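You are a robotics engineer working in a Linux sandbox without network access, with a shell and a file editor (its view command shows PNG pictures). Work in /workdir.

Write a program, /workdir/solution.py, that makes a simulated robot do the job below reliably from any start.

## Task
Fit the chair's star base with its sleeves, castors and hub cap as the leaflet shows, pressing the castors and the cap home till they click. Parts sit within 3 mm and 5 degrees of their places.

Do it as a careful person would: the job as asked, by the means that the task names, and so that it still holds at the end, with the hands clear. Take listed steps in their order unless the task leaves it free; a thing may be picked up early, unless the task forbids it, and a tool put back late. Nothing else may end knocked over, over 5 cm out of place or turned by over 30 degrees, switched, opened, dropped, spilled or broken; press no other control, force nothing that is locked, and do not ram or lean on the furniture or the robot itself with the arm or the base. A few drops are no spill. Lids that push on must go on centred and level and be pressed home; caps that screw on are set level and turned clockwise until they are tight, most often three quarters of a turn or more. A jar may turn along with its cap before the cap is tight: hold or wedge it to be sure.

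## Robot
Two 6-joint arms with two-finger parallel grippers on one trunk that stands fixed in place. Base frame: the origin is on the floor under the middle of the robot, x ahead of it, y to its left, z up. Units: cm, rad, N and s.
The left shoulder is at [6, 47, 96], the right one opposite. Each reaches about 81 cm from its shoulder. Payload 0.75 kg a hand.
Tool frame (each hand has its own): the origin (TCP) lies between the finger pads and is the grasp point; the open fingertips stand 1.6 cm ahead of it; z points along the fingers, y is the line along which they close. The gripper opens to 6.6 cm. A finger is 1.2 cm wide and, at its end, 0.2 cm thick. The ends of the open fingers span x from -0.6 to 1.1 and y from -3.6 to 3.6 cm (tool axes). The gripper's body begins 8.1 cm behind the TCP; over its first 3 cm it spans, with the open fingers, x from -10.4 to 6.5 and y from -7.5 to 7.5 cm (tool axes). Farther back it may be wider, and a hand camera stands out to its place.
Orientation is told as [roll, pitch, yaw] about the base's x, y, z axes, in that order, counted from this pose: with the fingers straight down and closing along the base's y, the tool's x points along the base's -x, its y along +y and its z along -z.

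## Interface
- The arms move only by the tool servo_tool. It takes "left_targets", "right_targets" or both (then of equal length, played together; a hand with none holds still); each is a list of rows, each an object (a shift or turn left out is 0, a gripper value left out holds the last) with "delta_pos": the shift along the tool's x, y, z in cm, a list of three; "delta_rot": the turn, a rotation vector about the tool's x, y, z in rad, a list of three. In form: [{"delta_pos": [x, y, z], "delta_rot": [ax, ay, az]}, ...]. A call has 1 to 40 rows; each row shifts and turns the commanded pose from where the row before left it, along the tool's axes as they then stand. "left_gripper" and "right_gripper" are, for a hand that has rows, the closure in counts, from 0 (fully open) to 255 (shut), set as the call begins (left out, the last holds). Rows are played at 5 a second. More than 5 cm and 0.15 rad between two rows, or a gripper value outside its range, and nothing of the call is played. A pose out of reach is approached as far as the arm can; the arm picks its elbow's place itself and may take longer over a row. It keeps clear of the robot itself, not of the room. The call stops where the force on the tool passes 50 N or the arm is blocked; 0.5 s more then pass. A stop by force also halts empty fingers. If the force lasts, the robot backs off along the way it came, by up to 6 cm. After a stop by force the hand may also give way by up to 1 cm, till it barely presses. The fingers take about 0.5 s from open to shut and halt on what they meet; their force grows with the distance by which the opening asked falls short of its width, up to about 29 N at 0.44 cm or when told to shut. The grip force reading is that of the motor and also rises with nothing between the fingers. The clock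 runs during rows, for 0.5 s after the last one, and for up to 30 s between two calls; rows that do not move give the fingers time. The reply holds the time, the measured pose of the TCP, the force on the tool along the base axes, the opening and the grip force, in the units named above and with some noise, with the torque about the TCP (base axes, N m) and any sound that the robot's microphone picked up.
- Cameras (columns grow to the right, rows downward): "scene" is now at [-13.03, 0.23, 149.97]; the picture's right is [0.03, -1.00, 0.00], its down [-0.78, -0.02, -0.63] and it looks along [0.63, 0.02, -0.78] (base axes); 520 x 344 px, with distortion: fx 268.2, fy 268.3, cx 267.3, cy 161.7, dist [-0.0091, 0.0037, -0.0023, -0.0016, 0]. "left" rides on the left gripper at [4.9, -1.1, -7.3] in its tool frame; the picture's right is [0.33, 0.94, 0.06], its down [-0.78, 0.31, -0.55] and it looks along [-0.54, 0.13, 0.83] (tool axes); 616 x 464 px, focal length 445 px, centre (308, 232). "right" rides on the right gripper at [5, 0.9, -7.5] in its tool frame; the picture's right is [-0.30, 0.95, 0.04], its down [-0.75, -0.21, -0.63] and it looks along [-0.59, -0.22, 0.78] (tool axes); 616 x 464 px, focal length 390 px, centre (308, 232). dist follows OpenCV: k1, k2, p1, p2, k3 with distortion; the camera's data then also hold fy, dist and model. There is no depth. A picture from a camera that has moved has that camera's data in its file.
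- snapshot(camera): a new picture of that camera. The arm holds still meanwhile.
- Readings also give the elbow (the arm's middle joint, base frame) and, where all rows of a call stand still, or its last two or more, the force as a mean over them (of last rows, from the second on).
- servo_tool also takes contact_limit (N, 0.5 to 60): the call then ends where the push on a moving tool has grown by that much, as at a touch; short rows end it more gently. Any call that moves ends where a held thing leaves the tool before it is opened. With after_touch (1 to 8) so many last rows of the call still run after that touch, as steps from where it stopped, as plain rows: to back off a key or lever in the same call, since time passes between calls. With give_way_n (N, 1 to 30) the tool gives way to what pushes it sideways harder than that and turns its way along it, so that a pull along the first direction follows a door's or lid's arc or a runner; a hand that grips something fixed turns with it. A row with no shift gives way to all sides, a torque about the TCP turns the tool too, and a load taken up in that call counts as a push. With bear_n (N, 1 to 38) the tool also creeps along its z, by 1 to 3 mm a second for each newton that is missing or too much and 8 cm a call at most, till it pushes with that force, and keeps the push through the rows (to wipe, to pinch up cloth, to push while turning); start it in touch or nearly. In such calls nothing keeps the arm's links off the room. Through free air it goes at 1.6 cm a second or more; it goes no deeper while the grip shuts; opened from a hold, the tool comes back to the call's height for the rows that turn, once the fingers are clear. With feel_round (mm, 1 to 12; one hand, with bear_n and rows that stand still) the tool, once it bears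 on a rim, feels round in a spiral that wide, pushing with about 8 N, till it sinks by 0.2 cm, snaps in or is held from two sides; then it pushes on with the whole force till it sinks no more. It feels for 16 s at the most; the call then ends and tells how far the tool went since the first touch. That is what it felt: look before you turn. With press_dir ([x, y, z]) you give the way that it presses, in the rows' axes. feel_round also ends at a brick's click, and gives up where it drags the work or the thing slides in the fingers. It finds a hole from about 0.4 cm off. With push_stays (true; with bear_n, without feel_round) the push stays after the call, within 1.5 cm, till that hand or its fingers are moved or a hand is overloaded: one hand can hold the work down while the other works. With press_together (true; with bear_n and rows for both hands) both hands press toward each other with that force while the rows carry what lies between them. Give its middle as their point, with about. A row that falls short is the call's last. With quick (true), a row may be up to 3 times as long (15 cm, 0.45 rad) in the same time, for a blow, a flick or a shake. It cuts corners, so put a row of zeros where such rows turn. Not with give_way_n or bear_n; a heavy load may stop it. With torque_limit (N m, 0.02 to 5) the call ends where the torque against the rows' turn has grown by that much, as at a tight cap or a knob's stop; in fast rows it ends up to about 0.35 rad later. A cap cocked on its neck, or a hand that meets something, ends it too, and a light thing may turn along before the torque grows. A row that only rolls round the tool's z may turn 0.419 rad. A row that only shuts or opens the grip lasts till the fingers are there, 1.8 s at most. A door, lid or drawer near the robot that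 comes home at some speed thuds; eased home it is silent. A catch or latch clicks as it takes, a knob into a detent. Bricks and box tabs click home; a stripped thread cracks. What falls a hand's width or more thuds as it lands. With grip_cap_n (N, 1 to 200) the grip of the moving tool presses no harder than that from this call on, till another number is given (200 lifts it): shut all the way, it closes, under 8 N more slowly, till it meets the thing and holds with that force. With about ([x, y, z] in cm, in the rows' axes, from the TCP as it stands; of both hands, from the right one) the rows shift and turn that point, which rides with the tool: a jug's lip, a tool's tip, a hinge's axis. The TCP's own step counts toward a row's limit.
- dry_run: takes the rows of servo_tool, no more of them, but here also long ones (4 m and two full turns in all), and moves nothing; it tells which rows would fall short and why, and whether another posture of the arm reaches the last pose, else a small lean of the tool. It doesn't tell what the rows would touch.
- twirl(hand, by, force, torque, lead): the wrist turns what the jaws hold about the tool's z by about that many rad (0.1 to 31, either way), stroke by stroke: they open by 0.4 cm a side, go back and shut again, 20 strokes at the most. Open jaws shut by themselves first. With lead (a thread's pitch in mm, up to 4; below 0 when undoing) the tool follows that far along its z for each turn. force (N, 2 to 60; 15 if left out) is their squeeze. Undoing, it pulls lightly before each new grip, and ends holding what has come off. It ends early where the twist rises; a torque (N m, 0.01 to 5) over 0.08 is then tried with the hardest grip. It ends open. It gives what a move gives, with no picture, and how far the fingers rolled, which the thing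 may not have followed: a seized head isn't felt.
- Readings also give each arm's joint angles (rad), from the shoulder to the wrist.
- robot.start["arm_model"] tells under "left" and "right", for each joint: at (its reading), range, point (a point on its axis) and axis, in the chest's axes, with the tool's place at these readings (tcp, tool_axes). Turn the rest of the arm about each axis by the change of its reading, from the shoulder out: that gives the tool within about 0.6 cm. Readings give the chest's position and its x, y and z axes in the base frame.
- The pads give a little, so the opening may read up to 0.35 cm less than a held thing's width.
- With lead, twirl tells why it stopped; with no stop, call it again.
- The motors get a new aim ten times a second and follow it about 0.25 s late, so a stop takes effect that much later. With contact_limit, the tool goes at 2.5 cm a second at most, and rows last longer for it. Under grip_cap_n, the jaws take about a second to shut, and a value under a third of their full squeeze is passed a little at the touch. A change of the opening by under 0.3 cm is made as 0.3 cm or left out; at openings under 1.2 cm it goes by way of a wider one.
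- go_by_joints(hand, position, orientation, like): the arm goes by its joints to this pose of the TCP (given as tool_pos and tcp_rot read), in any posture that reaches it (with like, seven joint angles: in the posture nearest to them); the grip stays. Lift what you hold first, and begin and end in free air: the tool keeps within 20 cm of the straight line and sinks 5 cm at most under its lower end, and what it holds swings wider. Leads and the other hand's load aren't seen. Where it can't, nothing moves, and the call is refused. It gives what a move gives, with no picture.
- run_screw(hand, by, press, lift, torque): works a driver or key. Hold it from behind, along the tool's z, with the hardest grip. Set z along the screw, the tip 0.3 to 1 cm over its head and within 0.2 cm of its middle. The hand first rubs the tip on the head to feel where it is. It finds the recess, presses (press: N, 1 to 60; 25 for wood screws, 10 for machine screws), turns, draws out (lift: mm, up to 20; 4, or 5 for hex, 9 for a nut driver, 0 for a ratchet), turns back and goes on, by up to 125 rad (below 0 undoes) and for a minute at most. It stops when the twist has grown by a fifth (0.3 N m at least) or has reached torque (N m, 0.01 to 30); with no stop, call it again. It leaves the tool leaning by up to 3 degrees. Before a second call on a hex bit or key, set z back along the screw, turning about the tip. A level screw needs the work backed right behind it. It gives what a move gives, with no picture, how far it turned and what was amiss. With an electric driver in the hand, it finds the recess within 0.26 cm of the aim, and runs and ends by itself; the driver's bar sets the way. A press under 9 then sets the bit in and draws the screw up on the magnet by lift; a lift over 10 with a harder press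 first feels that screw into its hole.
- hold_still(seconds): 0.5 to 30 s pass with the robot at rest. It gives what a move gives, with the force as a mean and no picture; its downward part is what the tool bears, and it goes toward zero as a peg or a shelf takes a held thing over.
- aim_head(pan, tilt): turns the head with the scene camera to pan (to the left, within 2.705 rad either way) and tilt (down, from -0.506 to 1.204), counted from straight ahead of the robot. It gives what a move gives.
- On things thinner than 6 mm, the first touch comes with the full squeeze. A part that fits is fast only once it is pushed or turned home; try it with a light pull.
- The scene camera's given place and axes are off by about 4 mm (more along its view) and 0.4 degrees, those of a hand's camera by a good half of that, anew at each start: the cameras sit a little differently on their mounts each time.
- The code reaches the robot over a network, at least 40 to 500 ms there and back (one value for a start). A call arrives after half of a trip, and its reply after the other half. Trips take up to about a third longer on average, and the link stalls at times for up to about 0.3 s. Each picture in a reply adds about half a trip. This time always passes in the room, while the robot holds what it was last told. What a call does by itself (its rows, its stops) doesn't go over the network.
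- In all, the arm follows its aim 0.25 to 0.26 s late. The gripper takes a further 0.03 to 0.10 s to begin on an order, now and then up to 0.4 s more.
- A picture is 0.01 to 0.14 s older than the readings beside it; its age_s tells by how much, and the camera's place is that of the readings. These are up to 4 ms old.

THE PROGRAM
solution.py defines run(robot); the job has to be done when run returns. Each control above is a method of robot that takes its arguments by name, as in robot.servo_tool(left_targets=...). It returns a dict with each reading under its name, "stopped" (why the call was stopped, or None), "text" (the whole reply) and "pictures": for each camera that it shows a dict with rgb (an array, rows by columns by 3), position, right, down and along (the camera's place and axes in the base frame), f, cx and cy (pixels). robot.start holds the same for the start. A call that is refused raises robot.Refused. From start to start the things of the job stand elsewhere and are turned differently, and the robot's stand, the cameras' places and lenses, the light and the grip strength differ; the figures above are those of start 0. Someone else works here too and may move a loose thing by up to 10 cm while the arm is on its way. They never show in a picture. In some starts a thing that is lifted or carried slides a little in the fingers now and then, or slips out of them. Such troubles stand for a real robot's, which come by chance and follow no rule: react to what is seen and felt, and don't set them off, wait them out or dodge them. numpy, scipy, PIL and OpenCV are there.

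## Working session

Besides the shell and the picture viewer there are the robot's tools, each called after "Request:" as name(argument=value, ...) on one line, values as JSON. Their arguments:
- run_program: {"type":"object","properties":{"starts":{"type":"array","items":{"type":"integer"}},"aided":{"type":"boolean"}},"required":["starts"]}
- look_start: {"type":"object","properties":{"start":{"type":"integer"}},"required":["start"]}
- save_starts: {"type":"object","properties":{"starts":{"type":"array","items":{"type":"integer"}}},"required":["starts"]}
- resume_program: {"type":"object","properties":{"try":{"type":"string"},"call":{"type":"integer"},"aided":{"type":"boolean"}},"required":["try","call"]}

Start 0 reads:
t: 0.0
left_tool_pos: [37.87, 23.4, 101.83]
left_tcp_rot: [0.007, 0.01, 0.0]
left_wrist_force: [0.3, 0.7, 0.3]
left_ft_torque: [0.0, 0.01, 0.03]
left_finger_gap: 6.6
left_grasp_force: 0.0
left_joint angles: [0.637, 0.138, 0.0, 1.536, 0.002, 1.48, 0.635]
left_elbow: [14.1, 41.01, 124.91]
right_tool_pos: [28.15, -7.11, 104.82]
right_tcp_rot: [-0.011, 0.007, 0.002]
right_wrist_force: [-0.5, 0.4, 0.5]
right_ft_torque: [-0.01, 0.02, 0.02]
right_finger_gap: 6.6
right_grasp_force: 0.2
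right_joint angles: [1.063, 0.356, 0.0, 1.124, 0.002, 1.676, 1.061]
right_elbow: [13.78, -33.01, 121.99]
chest position: [0.0, 0.0, 96.02]
chest axes: [[1.0, -0.0003, 0.0], [0.0003, 1.0, 0.0], [0.0, 0.0, 1.0]]
head pan, tilt: [0.03, 0.892]
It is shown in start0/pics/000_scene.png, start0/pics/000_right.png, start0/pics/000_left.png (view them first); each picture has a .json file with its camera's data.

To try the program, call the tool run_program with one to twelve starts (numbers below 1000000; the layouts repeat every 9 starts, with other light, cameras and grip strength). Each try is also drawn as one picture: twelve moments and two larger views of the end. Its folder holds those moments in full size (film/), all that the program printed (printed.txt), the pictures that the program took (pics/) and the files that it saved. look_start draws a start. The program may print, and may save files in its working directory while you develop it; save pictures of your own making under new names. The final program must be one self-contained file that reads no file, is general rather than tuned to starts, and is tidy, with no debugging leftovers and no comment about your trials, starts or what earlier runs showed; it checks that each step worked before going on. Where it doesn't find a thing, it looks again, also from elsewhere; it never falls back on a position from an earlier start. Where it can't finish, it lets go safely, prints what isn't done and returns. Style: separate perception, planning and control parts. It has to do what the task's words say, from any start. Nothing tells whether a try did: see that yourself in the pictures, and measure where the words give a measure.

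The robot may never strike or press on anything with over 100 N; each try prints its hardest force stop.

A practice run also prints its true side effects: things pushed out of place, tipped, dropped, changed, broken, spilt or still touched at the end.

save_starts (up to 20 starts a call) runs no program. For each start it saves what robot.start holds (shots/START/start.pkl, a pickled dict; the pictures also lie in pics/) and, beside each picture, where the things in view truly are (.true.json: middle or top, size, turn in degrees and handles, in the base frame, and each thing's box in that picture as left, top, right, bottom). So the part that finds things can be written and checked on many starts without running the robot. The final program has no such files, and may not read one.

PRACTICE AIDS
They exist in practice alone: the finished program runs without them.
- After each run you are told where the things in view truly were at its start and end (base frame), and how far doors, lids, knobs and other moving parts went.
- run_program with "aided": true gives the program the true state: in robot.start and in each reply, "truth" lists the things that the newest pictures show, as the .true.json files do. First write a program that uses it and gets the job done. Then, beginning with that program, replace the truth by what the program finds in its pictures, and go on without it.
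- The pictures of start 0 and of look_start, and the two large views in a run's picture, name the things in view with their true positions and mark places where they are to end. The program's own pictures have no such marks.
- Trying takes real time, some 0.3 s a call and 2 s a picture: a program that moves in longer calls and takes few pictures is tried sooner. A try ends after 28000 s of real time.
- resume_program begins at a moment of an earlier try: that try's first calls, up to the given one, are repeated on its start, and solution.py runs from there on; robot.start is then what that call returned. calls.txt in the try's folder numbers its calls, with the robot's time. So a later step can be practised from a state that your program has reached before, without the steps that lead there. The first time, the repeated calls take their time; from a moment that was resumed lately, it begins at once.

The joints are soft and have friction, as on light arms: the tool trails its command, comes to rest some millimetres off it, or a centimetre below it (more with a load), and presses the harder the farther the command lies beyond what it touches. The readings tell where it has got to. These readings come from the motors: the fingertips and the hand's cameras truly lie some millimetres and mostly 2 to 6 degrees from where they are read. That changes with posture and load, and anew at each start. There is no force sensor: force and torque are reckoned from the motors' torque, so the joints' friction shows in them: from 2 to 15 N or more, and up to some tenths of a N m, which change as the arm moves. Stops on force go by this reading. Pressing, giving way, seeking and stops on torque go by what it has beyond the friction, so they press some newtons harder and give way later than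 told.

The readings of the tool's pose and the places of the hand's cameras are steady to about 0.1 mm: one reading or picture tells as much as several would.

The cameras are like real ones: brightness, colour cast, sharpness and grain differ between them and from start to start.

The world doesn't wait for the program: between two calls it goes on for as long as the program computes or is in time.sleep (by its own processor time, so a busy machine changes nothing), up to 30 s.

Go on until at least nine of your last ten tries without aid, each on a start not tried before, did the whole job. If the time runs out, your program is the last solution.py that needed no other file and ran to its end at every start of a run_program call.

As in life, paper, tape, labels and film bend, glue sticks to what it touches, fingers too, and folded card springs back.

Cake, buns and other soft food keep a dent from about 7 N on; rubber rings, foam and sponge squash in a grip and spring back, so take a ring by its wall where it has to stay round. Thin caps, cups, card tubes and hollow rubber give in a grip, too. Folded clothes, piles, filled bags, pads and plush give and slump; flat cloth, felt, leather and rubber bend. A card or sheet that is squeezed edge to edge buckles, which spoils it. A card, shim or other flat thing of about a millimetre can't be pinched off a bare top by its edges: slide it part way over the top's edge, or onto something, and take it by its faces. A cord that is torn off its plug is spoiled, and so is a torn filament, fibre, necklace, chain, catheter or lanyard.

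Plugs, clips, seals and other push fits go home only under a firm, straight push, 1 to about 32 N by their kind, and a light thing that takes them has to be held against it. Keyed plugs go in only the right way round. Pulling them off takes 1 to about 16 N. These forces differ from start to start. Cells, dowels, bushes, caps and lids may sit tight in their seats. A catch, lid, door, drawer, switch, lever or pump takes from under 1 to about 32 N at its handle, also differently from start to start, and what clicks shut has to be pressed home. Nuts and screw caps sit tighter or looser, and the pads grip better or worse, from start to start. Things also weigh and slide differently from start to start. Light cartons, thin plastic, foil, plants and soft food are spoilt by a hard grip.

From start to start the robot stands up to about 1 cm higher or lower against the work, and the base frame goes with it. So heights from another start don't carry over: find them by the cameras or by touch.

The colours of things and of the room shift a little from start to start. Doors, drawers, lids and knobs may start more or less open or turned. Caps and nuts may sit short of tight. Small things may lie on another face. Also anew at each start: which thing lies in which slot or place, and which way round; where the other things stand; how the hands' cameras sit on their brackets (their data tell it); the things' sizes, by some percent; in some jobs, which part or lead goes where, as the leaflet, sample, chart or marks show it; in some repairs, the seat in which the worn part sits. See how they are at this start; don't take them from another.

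```bash
cd /workdir && ls -laR . | head -50 && cat start0/pics/*.json && nproc && free -g && python3 -V && pip list 2>/dev/null
```

```text
.:
total 16
drwxr-xr-x  4 agent agent 4096 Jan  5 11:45 .
drwxr-xr-x 22 root  root  4096 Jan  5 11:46 ..
drwxr-xr-x  2 agent agent 4096 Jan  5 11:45 pics
drwxr-xr-x  3 agent agent 4096 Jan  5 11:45 start0

./pics:
total 8
drwxr-xr-x 2 agent agent 4096 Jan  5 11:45 .
drwxr-xr-x 4 agent agent 4096 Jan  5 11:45 ..

./start0:
total 12
drwxr-xr-x 3 agent agent 4096 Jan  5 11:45 .
drwxr-xr-x 4 agent agent 4096 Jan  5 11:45 ..
drwxr-xr-x 2 agent agent 4096 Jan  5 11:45 pics

./start0/pics:
total 928
drwxr-xr-x 2 agent agent   4096 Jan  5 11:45 .
drwxr-xr-x 3 agent agent   4096 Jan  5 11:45 ..
-rw-r--r-- 1 agent agent    196 Jan  1  1970 000_left.json
-rw-r--r-- 1 agent agent 316972 Jan  1  1970 000_left.png
-rw-r--r-- 1 agent agent    197 Jan  1  1970 000_right.json
-rw-r--r-- 1 agent agent 329745 Jan  1  1970 000_right.png
-rw-r--r-- 1 agent agent    275 Jan  1  1970 000_scene.json
-rw-r--r-- 1 agent agent 277571 Jan  1  1970 000_scene.png
{"position": [33.02, 22.28, 109.13], "right": [-0.329, 0.9429, -0.0511], "down": [0.7831, 0.3027, 0.5432], "along": [0.5276, 0.1388, -0.8381], "f": 445.1, "cx": 308.0, "cy": 232.0, "age_s": 0.019}{"position": [23.24, -6.05, 112.31], "right": [0.3015, 0.9518, -0.0559], "down": [0.7555, -0.2027, 0.623], "along": [0.5817, -0.2302, -0.7802], "f": 389.8, "cx": 308.0, "cy": 232.0, "age_s": 0.038}{"position": [-13.03, 0.23, 149.97], "right": [0.029, -0.9996, 0.0], "down": [-0.7783, -0.0226, -0.6274], "along": [0.6272, 0.0182, -0.7787], "f": 268.2, "cx": 267.3, "cy": 161.7, "fy": 268.3, "dist": [-0.0091, 0.0037, -0.0023, -0.0016, 0], "model": "radial", "age_s": 0.021}2
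               total        used        free      shared  buff/cache   available
Mem:               3           0           3           0           0           3
Swap:              0           0           0
Python 3.13.15
```

View /workdir/start0/pics/000_scene.png

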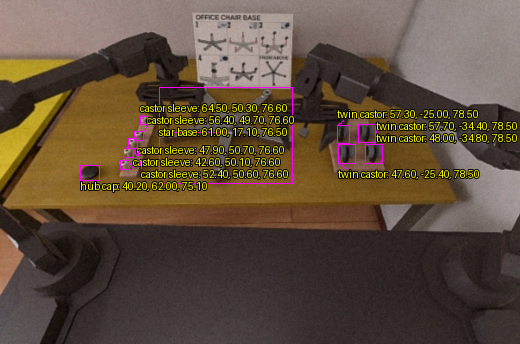

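View /workdir/start0/pics/000_right.png

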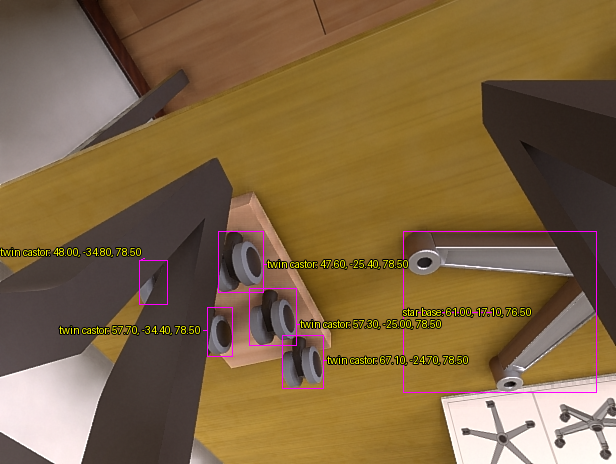

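View /workdir/start0/pics/000_left.png

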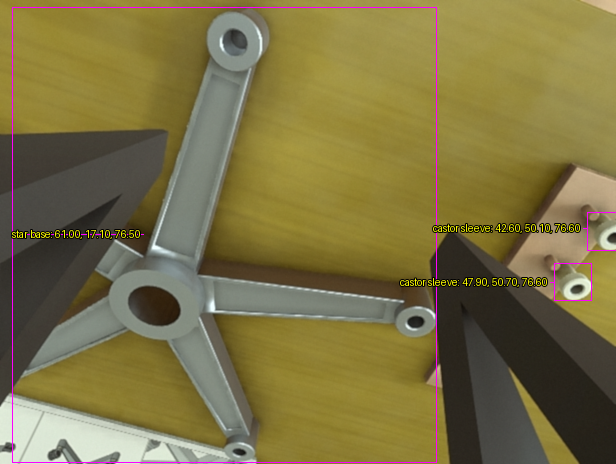

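Request:
save_starts(starts=[0,1,2,3,4,5,6,7,8,9,10,11,12,13,14,15,16,17])

```text
shots/0: start.pkl, pics/000_scene.true.json, pics/000_right.true.json, pics/000_left.true.json
shots/1: start.pkl, pics/000_scene.true.json, pics/000_right.true.json, pics/000_left.true.json
shots/2: start.pkl, pics/000_scene.true.json, pics/000_right.true.json, pics/000_left.true.json
shots/3: start.pkl, pics/000_scene.true.json, pics/000_right.true.json, pics/000_left.true.json
shots/4: start.pkl, pics/000_scene.true.json, pics/000_right.true.json, pics/000_left.true.json
shots/5: start.pkl, pics/000_scene.true.json, pics/000_right.true.json, pics/000_left.true.json
shots/6: start.pkl, pics/000_scene.true.json, pics/000_right.true.json, pics/000_left.true.json
shots/7: start.pkl, pics/000_scene.true.json, pics/000_right.true.json, pics/000_left.true.json
shots/8: start.pkl, pics/000_scene.true.json, pics/000_right.true.json, pics/000_left.true.json
shots/9: start.pkl, pics/000_scene.true.json, pics/000_right.true.json, pics/000_left.true.json
shots/10: start.pkl, pics/000_scene.true.json, pics/000_right.true.json, pics/000_left.true.json
shots/11: start.pkl, pics/000_scene.true.json, pics/000_right.true.json, pics/000_left.true.json
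shots/12: start.pkl, pics/000_scene.true.json, pics/000_right.true.json, pics/000_left.true.json
shots/13: start.pkl, pics/000_scene.true.json, pics/000_right.true.json, pics/000_left.true.json
shots/14: start.pkl, pics/000_scene.true.json, pics/000_right.true.json, pics/000_left.true.json
shots/15: start.pkl, pics/000_scene.true.json, pics/000_right.true.json, pics/000_left.true.json
shots/16: start.pkl, pics/000_scene.true.json, pics/000_right.true.json, pics/000_left.true.json
shots/17: start.pkl, pics/000_scene.true.json, pics/000_right.true.json, pics/000_left.true.json
```

Request:
look_start(start=1)

```text
t: 0.0
left_tool_pos: [34.12, 9.7, 101.74]
left_tcp_rot: [0.01, 0.007, -0.002]
left_wrist_force: [0.2, -0.9, 0.2]
left_ft_torque: [0.02, -0.03, 0.02]
left_finger_gap: 6.61
left_grasp_force: 0.0
left_joint angles: [0.925, 0.391, 0.0, 1.173, 0.0, 1.592, 0.923]
left_elbow: [16.21, 33.49, 121.5]
right_tool_pos: [36.18, -27.25, 104.88]
right_tcp_rot: [-0.007, 0.009, 0.0]
right_wrist_force: [-0.5, 0.8, 1.0]
right_ft_torque: [-0.01, 0.03, -0.02]
right_finger_gap: 6.61
right_grasp_force: 0.1
right_joint angles: [0.581, 0.014, 0.0, 1.593, 0.0, 1.548, 0.579]
right_elbow: [11.29, -43.5, 125.89]
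chest position: [0.0, -0.0, 96.01]
chest axes: [[1.0, -0.0005, 0.0], [0.0005, 1.0, 0.0], [0.0, 0.0, 1.0]]
head pan, tilt: [0.059, 0.785]
pictures: runs/002_start1/pics/000_scene.png, runs/002_start1/pics/000_right.png, runs/002_start1/pics/000_left.png
```

```bash
cd /workdir && ls -R shots/0 && cat shots/0/pics/000_scene.true.json && python3 -c "
import pickle
d=pickle.load(open('shots/0/start.pkl','rb'))
for k,v in d.items():
    if k=='pictures':
        for c,p in v.items():
            print(c,{a:(b if a!='rgb' else b.shape) for a,b in p.items()})
    else: print(k,':',v)
"; python3 -c "
import cv2, scipy, numpy; print(cv2.__version__, scipy.__version__, numpy.__version__)
import matplotlib"
```

```text
shots/0:
pics
start.pkl

shots/0/pics:
000_left.json
000_left.png
000_left.true.json
000_right.json
000_right.png
000_right.true.json
000_scene.json
000_scene.png
000_scene.true.json
{"time_s": 0.0, "things": [{"name": "star base", "centre": [61.0, 17.1, 76.5], "size": [49.1, 46.9, 5.1], "yaw": -92.0, "tilt": 0, "foot_top_z": [74.0, 79.0], "box": [159, 87, 292, 183]}, {"name": "castor sleeve", "centre": [42.6, 50.1, 76.6], "size": [2.3, 2.2, 3.0], "yaw": -95.0, "tilt": 0, "foot_top_z": [75.1, 78.2], "box": [120, 160, 129, 169]}, {"name": "castor sleeve", "centre": [47.9, 50.7, 76.6], "size": [2.3, 2.2, 3.0], "yaw": -87.0, "tilt": 0, "foot_top_z": [75.1, 78.2], "box": [123, 148, 133, 157]}, {"name": "castor sleeve", "centre": [52.4, 50.6, 76.6], "size": [2.3, 2.2, 3.0], "yaw": -90.0, "tilt": 0, "foot_top_z": [75.1, 78.2], "box": [128, 138, 137, 148]}, {"name": "castor sleeve", "centre": [56.4, 49.7, 76.6], "size": [2.3, 2.2, 3.0], "yaw": -101.0, "tilt": 0, "foot_top_z": [75.1, 78.2], "box": [134, 131, 143, 140]}, {"name": "castor sleeve", "centre": [64.5, 50.3, 76.6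], "size": [2.3, 2.2, 3.0], "yaw": -84.0, "tilt": 0, "foot_top_z": [75.1, 78.2], "box": [140, 116, 147, 124]}, {"name": "twin castor", "centre": [47.6, -25.4, 78.5], "size": [5.0, 4.5, 8.1], "yaw": 2.0, "tilt": 4, "foot_top_z": [74.3, 82.8], "box": [338, 144, 355, 163]}, {"name": "twin castor", "centre": [48.0, -34.8, 78.5], "size": [5.0, 4.5, 8.1], "yaw": 2.0, "tilt": 4, "foot_top_z": [74.3, 82.8], "box": [365, 144, 382, 163]}, {"name": "twin castor", "centre": [57.3, -25.0, 78.5], "size": [5.0, 4.5, 8.1], "yaw": 2.0, "tilt": 4, "foot_top_z": [74.3, 82.8], "box": [337, 125, 349, 143]}, {"name": "twin castor", "centre": [57.7, -34.4, 78.5], "size": [5.0, 4.5, 8.1], "yaw": 2.0, "tilt": 4, "foot_top_z": [74.3, 82.8], "box": [358, 124, 375, 142]}, {"name": "twin castor", "centre": [67.1, -24.7, 78.5], "size": [5.0, 4.5, 8.1], "yaw": 2.0, "tilt": 4, "foot_top_z": [74.3, 82.8]}, {"name": "hub cap", "centre": [40.2, 62.0, 75.1], "size": [5.7, 5.7, 2.2], "yaw": 100.0, "tilt": 0, "foot_top_z": [74.0, 76.2], "box": [80, 165, 99, 180]}]}stopped : None
text : t: 0.0
left_tool_pos: [37.87, 23.4, 101.83]
left_tcp_rot: [0.007, 0.01, 0.0]
left_wrist_force: [0.3, 0.7, 0.3]
left_ft_torque: [0.0, 0.01, 0.03]
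left_finger_gap: 6.6
left_grasp_force: 0.0
left_joint angles: [0.637, 0.138, 0.0, 1.536, 0.002, 1.48, 0.635]
left_elbow: [14.1, 41.01, 124.91]
right_tool_pos: [28.15, -7.11, 104.82]
right_tcp_rot: [-0.011, 0.007, 0.002]
right_wrist_force: [-0.5, 0.4, 0.5]
right_ft_torque: [-0.01, 0.02, 0.02]
right_finger_gap: 6.6
right_grasp_force: 0.2
right_joint angles: [1.063, 0.356, 0.0, 1.124, 0.002, 1.676, 1.061]
right_elbow: [13.78, -33.01, 121.99]
chest position: [0.0, 0.0, 96.02]
chest axes: [[1.0, -0.0003, 0.0], [0.0003, 1.0, 0.0], [0.0, 0.0, 1.0]]
head pan, tilt: [0.03, 0.892]
t : 0.0
left_tool_pos : [37.87, 23.4, 101.83]
left_tcp_rot : [0.007, 0.01, 0.0]
left_wrist_force : [0.3, 0.7, 0.3]
left_ft_torque : [0.0, 0.01, 0.03]
left_finger_gap : 6.6
left_grasp_force : 0.0
left_joint angles : [0.637, 0.138, 0.0, 1.536, 0.002, 1.48, 0.635]
left_elbow : [14.1, 41.01, 124.91]
right_tool_pos : [28.15, -7.11, 104.82]
right_tcp_rot : [-0.011, 0.007, 0.002]
right_wrist_force : [-0.5, 0.4, 0.5]
right_ft_torque : [-0.01, 0.02, 0.02]
right_finger_gap : 6.6
right_grasp_force : 0.2
right_joint angles : [1.063, 0.356, 0.0, 1.124, 0.002, 1.676, 1.061]
right_elbow : [13.78, -33.01, 121.99]
chest position : [0.0, 0.0, 96.02]
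chest axes : [[1.0, -0.0003, 0.0], [0.0003, 1.0, 0.0], [0.0, 0.0, 1.0]]
head pan, tilt : [0.03, 0.892]
scene {'position': array([-13.03,   0.23, 149.97]), 'right': array([ 0.029 , -0.9996,  0.    ]), 'down': array([-0.7783, -0.0226, -0.6274]), 'along': array([ 0.6272,  0.0182, -0.7787]), 'f': 268.2, 'cx': 267.3, 'cy': 161.7, 'fy': 268.3, 'dist': array([-0.0091,  0.0037, -0.0023, -0.0016,  0.    ]), 'model': 'radial', 'age_s': 0.021, 'rgb': (344, 520, 3)}
right {'position': array([ 23.24,  -6.05, 112.31]), 'right': array([ 0.3015,  0.9518, -0.0559]), 'down': array([ 0.7555, -0.2027,  0.623 ]), 'along': array([ 0.5817, -0.2302, -0.7802]), 'f': 389.8, 'cx': 308.0, 'cy': 232.0, 'age_s': 0.038, 'rgb': (464, 616, 3)}
left {'position': array([ 33.02,  22.28, 109.13]), 'right': array([-0.329 ,  0.9429, -0.0511]), 'down': array([0.7831, 0.3027, 0.5432]), 'along': array([ 0.5276,  0.1388, -0.8381]), 'f': 445.1, 'cx': 308.0, 'cy': 232.0, 'age_s': 0.019, 'rgb': (464, 616, 3)}
arm_model : {'left': {'at': [0.6367, 0.13823, 0.0, 1.53519, 0.00122, 1.48074, 0.63582], 'range': [[-3.05433, 3.05433], [-1.81514, 1.22173], [0.0, 0.0], [0.03491, 3.10669], [-3.05433, 3.05433], [-1.8326, 2.19911], [-3.05433, 3.05433]], 'point': [[6.0, 47.0, -4.81], [6.0, 47.0, 0.0], [6.0, 47.0, 0.0], [14.07, 41.04, 28.89], [30.06, 29.21, 26.85], [38.06, 23.29, 25.82], [37.95, 23.36, 15.35]], 'axis': [[0.0, 0.0, -1.0], [0.5945, 0.8041, 0.0], [0.0, 0.0, 0.0], [0.5945, 0.8041, 0.0], [-0.7999, 0.5914, 0.1023], [0.5944, 0.8042, -0.0013], [0.0107, -0.0063, 0.9999]], 'slides': [False, False, False, False, False, False, False], 'tcp': [37.85, 23.42, 5.85], 'tool_axes': [[-1.0, 0.0, 0.0099], [0.0, 1.0, 0.0063], [-0.0099, 0.0063, -0.9999]]}, 'right': {'at': [1.06343, 0.3557, 0.0, 1.12347, 0.00209, 1.67534, 1.06133], 'range':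 [[-3.05433, 3.05433], [-1.81514, 1.22173], [0.0, 0.0], [0.03491, 3.10669], [-3.05433, 3.05433], [-1.8326, 2.19911], [-3.05433, 3.05433]], 'point': [[6.0, -47.0, -4.8], [6.0, -47.0, 0.0], [6.0, -47.0, 0.0], [13.79, -32.99, 26.05], [23.46, -15.58, 27.88], [28.3, -6.88, 28.8], [28.22, -6.99, 18.32]], 'axis': [[0.0, 0.0, 1.0], [-0.874, 0.4859, 0.0], [0.0, 0.0, 0.0], [-0.874, 0.4859, 0.0], [0.4838, 0.8704, 0.0916], [-0.8741, 0.4857, 0.002], [-0.008, -0.0103, -0.9999]], 'slides': [False, False, False, False, False, False, False], 'tcp': [28.15, -7.09, 8.82], 'tool_axes': [[-1.0, -0.0015, 0.0072], [-0.0016, 0.9999, -0.0103], [-0.0072, -0.0103, -0.9999]]}}
4.12.0 1.16.1 2.3.5Traceback (most recent call last):
  File "<string>", line 3, in <module>
    import matplotlib
ModuleNotFoundError: No module named 'matplotlib'
```

View /workdir/runs/002_start1/pics/000_scene.png

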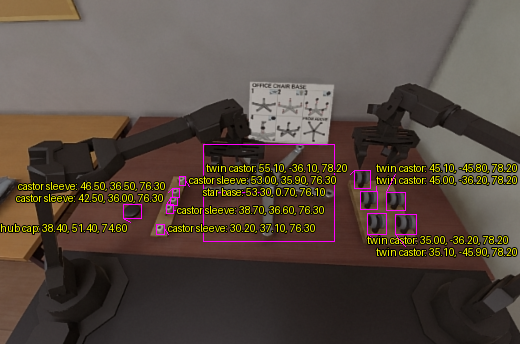

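```bash
cd /workdir && mkdir -p tmp && python3 -c "
import pickle,cv2,numpy as np,json
ims=[]
for s in range(18):
    d=pickle.load(open(f'shots/{s}/start.pkl','rb'))
    ims.append(d['pictures']['scene']['rgb'][:,:,::-1])
    T={}
    for c in ['scene','left','right']:
        for t in json.load(open(f'shots/{s}/pics/000_{c}.true.json'))['things']:
            T[(t['name'],tuple(t['centre']))]=t
    print('---',s,d['head pan, tilt'],d['pictures']['scene']['position'],[ (d['pictures'][c]['f'],d['pictures'][c]['rgb'].shape) for c in ['scene','left','right']],d['chest position'])
    for k in sorted(T): 
        t=T[k];print('  ',t['name'],t['centre'],t['size'],t['yaw'],t['tilt'],t['foot_top_z'])
for j in range(2):
  cv2.imwrite(f'tmp/m{j}.png',np.vstack([np.hstack(ims[9*j+3*i:9*j+3*i+3]) for i in range(3)]))
"
```

```text
--- 0 [0.03, 0.892] [-13.03   0.23 149.97] [(268.2, (344, 520, 3)), (445.1, (464, 616, 3)), (389.8, (464, 616, 3))] [0.0, 0.0, 96.02]
   castor sleeve [42.6, 50.1, 76.6] [2.3, 2.2, 3.0] -95.0 0 [75.1, 78.2]
   castor sleeve [47.9, 50.7, 76.6] [2.3, 2.2, 3.0] -87.0 0 [75.1, 78.2]
   castor sleeve [52.4, 50.6, 76.6] [2.3, 2.2, 3.0] -90.0 0 [75.1, 78.2]
   castor sleeve [56.4, 49.7, 76.6] [2.3, 2.2, 3.0] -101.0 0 [75.1, 78.2]
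   castor sleeve [64.5, 50.3, 76.6] [2.3, 2.2, 3.0] -84.0 0 [75.1, 78.2]
   hub cap [40.2, 62.0, 75.1] [5.7, 5.7, 2.2] 100.0 0 [74.0, 76.2]
   star base [61.0, 17.1, 76.5] [49.1, 46.9, 5.1] -92.0 0 [74.0, 79.0]
   twin castor [47.6, -25.4, 78.5] [5.0, 4.5, 8.1] 2.0 4 [74.3, 82.8]
   twin castor [48.0, -34.8, 78.5] [5.0, 4.5, 8.1] 2.0 4 [74.3, 82.8]
   twin castor [57.3, -25.0, 78.5] [5.0, 4.5, 8.1] 2.0 4 [74.3, 82.8]
   twin castor [57.7, -34.4, 78.5] [5.0, 4.5, 8.1] 2.0 4 [74.3, 82.8]
   twin castor [67.1, -24.7, 78.5] [5.0, 4.5, 8.1] 2.0 4 [74.3, 82.8]
--- 1 [0.059, 0.785] [-12.49   0.49 150.82] [(245.1, (344, 520, 3)), (430.1, (464, 616, 3)), (465.9, (464, 616, 3))] [0.0, -0.0, 96.01]
   castor sleeve [30.2, 37.1, 76.3] [2.4, 2.3, 3.1] -73.0 0 [74.7, 77.8]
   castor sleeve [38.7, 36.6, 76.3] [2.4, 2.3, 3.1] -106.0 0 [74.7, 77.8]
   castor sleeve [42.5, 36.0, 76.3] [2.4, 2.3, 3.1] -102.0 0 [74.7, 77.8]
   castor sleeve [46.5, 36.5, 76.3] [2.4, 2.3, 3.1] -82.0 0 [74.7, 77.8]
   castor sleeve [53.0, 35.9, 76.3] [2.4, 2.3, 3.1] -72.0 0 [74.7, 77.8]
   hub cap [38.4, 51.4, 74.6] [5.8, 5.8, 2.3] 106.0 0 [73.5, 75.8]
   star base [53.3, 0.7, 76.1] [50.6, 48.4, 5.2] -89.0 0 [73.5, 78.7]
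   twin castor [35.0, -36.2, 78.2] [5.2, 4.7, 8.3] 0.0 4 [73.9, 82.6]
   twin castor [35.1, -45.9, 78.2] [5.2, 4.7, 8.3] 0.0 4 [73.9, 82.6]
   twin castor [45.0, -36.2, 78.2] [5.2, 4.7, 8.3] 0.0 4 [73.9, 82.6]
   twin castor [45.1, -45.8, 78.2] [5.2, 4.7, 8.3] 0.0 4 [73.9, 82.6]
   twin castor [55.1, -36.1, 78.2] [5.2, 4.7, 8.3] 0.0 4 [73.9, 82.6]
--- 2 [0.012, 0.853] [-1.2820e+01  9.0000e-02  1.5027e+02] [(275.6, (344, 520, 3)), (451.2, (464, 616, 3)), (475.5, (464, 616, 3))] [-0.0, -0.01, 96.01]
   castor sleeve [29.1, 41.6, 77.5] [2.3, 2.2, 3.0] -74.0 0 [76.0, 79.0]
   castor sleeve [36.2, 39.6, 77.5] [2.3, 2.2, 3.0] -81.0 0 [76.0, 79.0]
   castor sleeve [42.3, 40.0, 77.5] [2.3, 2.2, 3.0] -69.0 0 [76.0, 79.0]
   castor sleeve [45.7, 41.9, 77.5] [2.3, 2.2, 3.0] -94.0 0 [76.0, 79.0]
   castor sleeve [52.8, 45.0, 77.5] [2.3, 2.2, 3.0] -78.0 0 [76.0, 79.0]
   hub cap [29.8, 49.5, 75.9] [5.6, 5.6, 2.2] 99.0 0 [74.8, 77.0]
   star base [52.1, 8.3, 77.4] [48.7, 46.6, 5.0] -86.0 0 [74.8, 79.9]
   twin castor [41.6, -32.7, 79.4] [5.0, 4.5, 8.0] 6.0 4 [75.2, 83.6]
   twin castor [42.5, -41.9, 79.4] [5.0, 4.5, 8.0] 6.0 4 [75.2, 83.6]
   twin castor [51.2, -31.7, 79.4] [5.0, 4.5, 8.0] 6.0 4 [75.2, 83.6]
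   twin castor [52.2, -40.9, 79.4] [5.0, 4.5, 8.0] 6.0 4 [75.2, 83.6]
   twin castor [60.8, -30.7, 79.4] [5.0, 4.5, 8.0] 6.0 4 [75.2, 83.6]
--- 3 [-0.068, 1.054] [-14.04  -0.46 148.8 ] [(241.8, (344, 520, 3)), (411.2, (464, 616, 3)), (456.5, (464, 616, 3))] [0.01, -0.01, 95.99]
   castor sleeve [42.4, 36.7, 76.1] [2.3, 2.1, 2.9] -86.0 0 [74.7, 77.6]
   castor sleeve [47.1, 33.4, 76.1] [2.3, 2.1, 2.9] -102.0 0 [74.7, 77.6]
   castor sleeve [51.2, 33.2, 76.1] [2.3, 2.1, 2.9] -81.0 0 [74.7, 77.6]
   castor sleeve [57.8, 32.9, 76.1] [2.3, 2.1, 2.9] -92.0 0 [74.7, 77.6]
   castor sleeve [62.2, 35.4, 76.1] [2.3, 2.1, 2.9] -102.0 0 [74.7, 77.6]
   hub cap [51.6, 40.7, 74.6] [5.4, 5.4, 2.1] 96.0 0 [73.5, 75.6]
   star base [53.2, 1.2, 76.0] [47.2, 45.1, 4.9] -97.0 0 [73.5, 78.4]
   twin castor [36.2, -47.5, 77.9] [4.8, 4.4, 7.8] -5.0 4 [73.9, 82.0]
   twin castor [37.0, -38.5, 77.9] [4.8, 4.4, 7.8] -5.0 4 [73.9, 82.0]
   twin castor [45.5, -48.4, 77.9] [4.8, 4.4, 7.8] -5.0 4 [73.9, 82.0]
   twin castor [46.3, -39.4, 77.9] [4.8, 4.4, 7.8] -5.0 4 [73.9, 82.0]
   twin castor [55.7, -40.3, 77.9] [4.8, 4.4, 7.8] -5.0 4 [73.9, 82.0]
--- 4 [-0.176, 0.883] [-13.09  -1.35 150.04] [(270.0, (344, 520, 3)), (470.7, (464, 616, 3)), (422.9, (464, 616, 3))] [0.0, -0.01, 95.99]
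   castor sleeve [34.8, 35.9, 76.3] [2.3, 2.2, 3.0] -103.0 0 [74.8, 77.8]
   castor sleeve [39.6, 35.8, 76.3] [2.3, 2.2, 3.0] -104.0 0 [74.8, 77.8]
   castor sleeve [45.1, 35.3, 76.3] [2.3, 2.2, 3.0] -106.0 0 [74.8, 77.8]
   castor sleeve [52.9, 33.7, 76.3] [2.3, 2.2, 3.0] -89.0 0 [74.8, 77.8]
   castor sleeve [58.5, 32.6, 76.3] [2.3, 2.2, 3.0] -92.0 0 [74.8, 77.8]
   hub cap [52.5, 39.3, 74.7] [5.5, 5.5, 2.1] 68.0 0 [73.6, 75.8]
   star base [51.3, -3.2, 76.1] [48.1, 46.0, 5.0] -85.0 0 [73.7, 78.6]
   twin castor [31.6, -49.1, 78.1] [4.9, 4.5, 7.9] -5.0 4 [74.0, 82.3]
   twin castor [32.3, -39.9, 78.1] [4.9, 4.5, 7.9] -5.0 4 [74.0, 82.3]
   twin castor [41.1, -49.9, 78.1] [4.9, 4.5, 7.9] -5.0 4 [74.0, 82.3]
   twin castor [41.9, -40.7, 78.1] [4.9, 4.5, 7.9] -5.0 4 [74.0, 82.3]
   twin castor [51.4, -41.5, 78.1] [4.9, 4.5, 7.9] -5.0 4 [74.0, 82.3]
--- 5 [-0.072, 0.773] [-12.45  -0.6  150.91] [(235.0, (344, 520, 3)), (457.1, (464, 616, 3)), (481.0, (464, 616, 3))] [0.0, -0.01, 96.01]
   castor sleeve [33.0, 33.6, 76.4] [2.4, 2.3, 3.1] -101.0 0 [74.9, 77.9]
   castor sleeve [40.2, 33.1, 76.4] [2.4, 2.3, 3.1] -85.0 0 [74.9, 77.9]
   castor sleeve [45.8, 37.0, 76.4] [2.4, 2.3, 3.1] -86.0 0 [74.9, 77.9]
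   castor sleeve [52.8, 34.6, 76.4] [2.4, 2.3, 3.1] -74.0 0 [74.9, 77.9]
   castor sleeve [58.1, 33.3, 76.4] [2.4, 2.3, 3.1] -81.0 0 [74.9, 77.9]
   hub cap [58.1, 47.2, 74.8] [5.8, 5.8, 2.2] 110.0 0 [73.7, 75.9]
   star base [49.3, -4.1, 76.2] [50.0, 47.8, 5.2] -96.0 0 [73.7, 78.8]
   twin castor [34.0, -48.4, 78.3] [5.1, 4.6, 8.2] -2.0 4 [74.0, 82.6]
   twin castor [34.4, -38.9, 78.3] [5.1, 4.6, 8.2] -2.0 4 [74.0, 82.6]
   twin castor [43.9, -48.9, 78.3] [5.1, 4.6, 8.2] -2.0 4 [74.0, 82.6]
   twin castor [44.3, -39.3, 78.3] [5.1, 4.6, 8.2] -2.0 4 [74.0, 82.6]
   twin castor [54.2, -39.7, 78.3] [5.1, 4.6, 8.2] -2.0 4 [74.0, 82.6]
--- 6 [-0.082, 0.864] [-12.9   -0.64 150.19] [(261.9, (344, 520, 3)), (448.3, (464, 616, 3)), (415.8, (464, 616, 3))] [0.01, -0.01, 95.99]
   castor sleeve [35.0, 32.2, 76.4] [2.4, 2.3, 3.1] -104.0 0 [74.8, 77.9]
   castor sleeve [41.5, 34.2, 76.4] [2.4, 2.3, 3.1] -83.0 0 [74.8, 77.9]
   castor sleeve [45.7, 36.5, 76.4] [2.4, 2.3, 3.1] -70.0 0 [74.8, 77.9]
   castor sleeve [51.9, 36.3, 76.4] [2.4, 2.3, 3.1] -82.0 0 [74.8, 77.9]
   castor sleeve [57.0, 37.1, 76.4] [2.4, 2.3, 3.1] -75.0 0 [74.8, 77.9]
   hub cap [53.5, 45.3, 74.7] [5.9, 5.9, 2.3] 55.0 0 [73.6, 75.9]
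   star base [53.4, -1.7, 76.2] [50.9, 48.7, 5.3] -89.0 0 [73.6, 78.8]
   twin castor [43.7, -39.7, 78.4] [5.2, 4.7, 8.4] 5.0 4 [74.0, 82.7]
   twin castor [44.6, -49.4, 78.4] [5.2, 4.7, 8.4] 5.0 4 [74.0, 82.7]
   twin castor [53.8, -38.9, 78.4] [5.2, 4.7, 8.4] 5.0 4 [74.0, 82.7]
   twin castor [54.6, -48.5, 78.4] [5.2, 4.7, 8.4] 5.0 4 [74.0, 82.7]
   twin castor [63.8, -38.0, 78.4] [5.2, 4.7, 8.4] 5.0 4 [74.0, 82.7]
--- 7 [0.182, 0.721] [-12.33   1.54 151.36] [(253.5, (344, 520, 3)), (430.1, (464, 616, 3)), (460.3, (464, 616, 3))] [0.01, 0.01, 96.0]
   castor sleeve [44.6, 43.8, 76.3] [2.3, 2.2, 3.0] -110.0 0 [74.8, 77.8]
   castor sleeve [49.7, 44.3, 76.3] [2.3, 2.2, 3.0] -89.0 0 [74.8, 77.8]
   castor sleeve [56.0, 44.0, 76.3] [2.3, 2.2, 3.0] -88.0 0 [74.8, 77.8]
   castor sleeve [64.2, 44.7, 76.3] [2.3, 2.2, 3.0] -91.0 0 [74.8, 77.8]
   castor sleeve [69.0, 45.0, 76.3] [2.3, 2.2, 3.0] -113.0 0 [74.8, 77.8]
   hub cap [68.3, 52.0, 74.7] [5.7, 5.7, 2.2] 136.0 0 [73.6, 75.8]
   star base [59.3, 11.0, 76.1] [49.2, 47.0, 5.1] -91.0 0 [73.6, 78.7]
   twin castor [44.6, -38.4, 78.2] [5.0, 4.6, 8.1] -3.0 4 [74.0, 82.4]
   twin castor [45.1, -29.0, 78.2] [5.0, 4.6, 8.1] -3.0 4 [74.0, 82.4]
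   twin castor [54.3, -38.9, 78.2] [5.0, 4.6, 8.1] -3.0 4 [74.0, 82.4]
   twin castor [54.8, -29.6, 78.2] [5.0, 4.6, 8.1] -3.0 4 [74.0, 82.4]
   twin castor [64.6, -30.1, 78.2] [5.0, 4.6, 8.1] -3.0 4 [74.0, 82.4]
--- 8 [-0.058, 0.831] [-12.72  -0.46 150.45] [(246.7, (344, 520, 3)), (396.7, (464, 616, 3)), (397.2, (464, 616, 3))] [-0.0, 0.02, 96.0]
   castor sleeve [33.6, 47.1, 76.0] [2.4, 2.3, 3.1] -84.0 0 [74.5, 77.5]
   castor sleeve [40.4, 46.5, 76.0] [2.4, 2.3, 3.1] -87.0 0 [74.5, 77.5]
   castor sleeve [45.5, 46.6, 76.0] [2.4, 2.3, 3.1] -100.0 0 [74.5, 77.5]
   castor sleeve [49.5, 46.4, 76.0] [2.4, 2.3, 3.1] -91.0 0 [74.5, 77.5]
   castor sleeve [55.9, 46.8, 76.0] [2.4, 2.3, 3.1] -82.0 0 [74.5, 77.5]
   hub cap [47.1, 58.3, 74.4] [5.7, 5.7, 2.2] 100.0 0 [73.3, 75.5]
   star base [53.4, 12.5, 75.9] [49.8, 47.6, 5.1] -92.0 0 [73.3, 78.4]
   twin castor [35.5, -38.5, 77.9] [5.1, 4.6, 8.2] -1.0 4 [73.7, 82.2]
   twin castor [35.7, -29.0, 77.9] [5.1, 4.6, 8.2] -1.0 4 [73.7, 82.2]
   twin castor [45.4, -38.7, 77.9] [5.1, 4.6, 8.2] -1.0 4 [73.7, 82.2]
   twin castor [45.5, -29.2, 77.9] [5.1, 4.6, 8.2] -1.0 4 [73.7, 82.2]
   twin castor [55.4, -29.4, 77.9] [5.1, 4.6, 8.2] -1.0 4 [73.7, 82.2]Traceback (most recent call last):
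  File "<string>", line 11, in <module>
    print('---',s,d['head pan, tilt'],d['pictures']['scene']['position'],[ (d['pictures'][c]['f'],d['pictures'][c]['rgb'].shape) for c in ['scene','left','right']],d['chest position'])
                  ~^^^^^^^^^^^^^^^^^^
KeyError: 'head pan, tilt'
```

View /workdir/tmp/m0.png

```text
The path /workdir/tmp/m0.png does not exist. Please provide a valid path.
```

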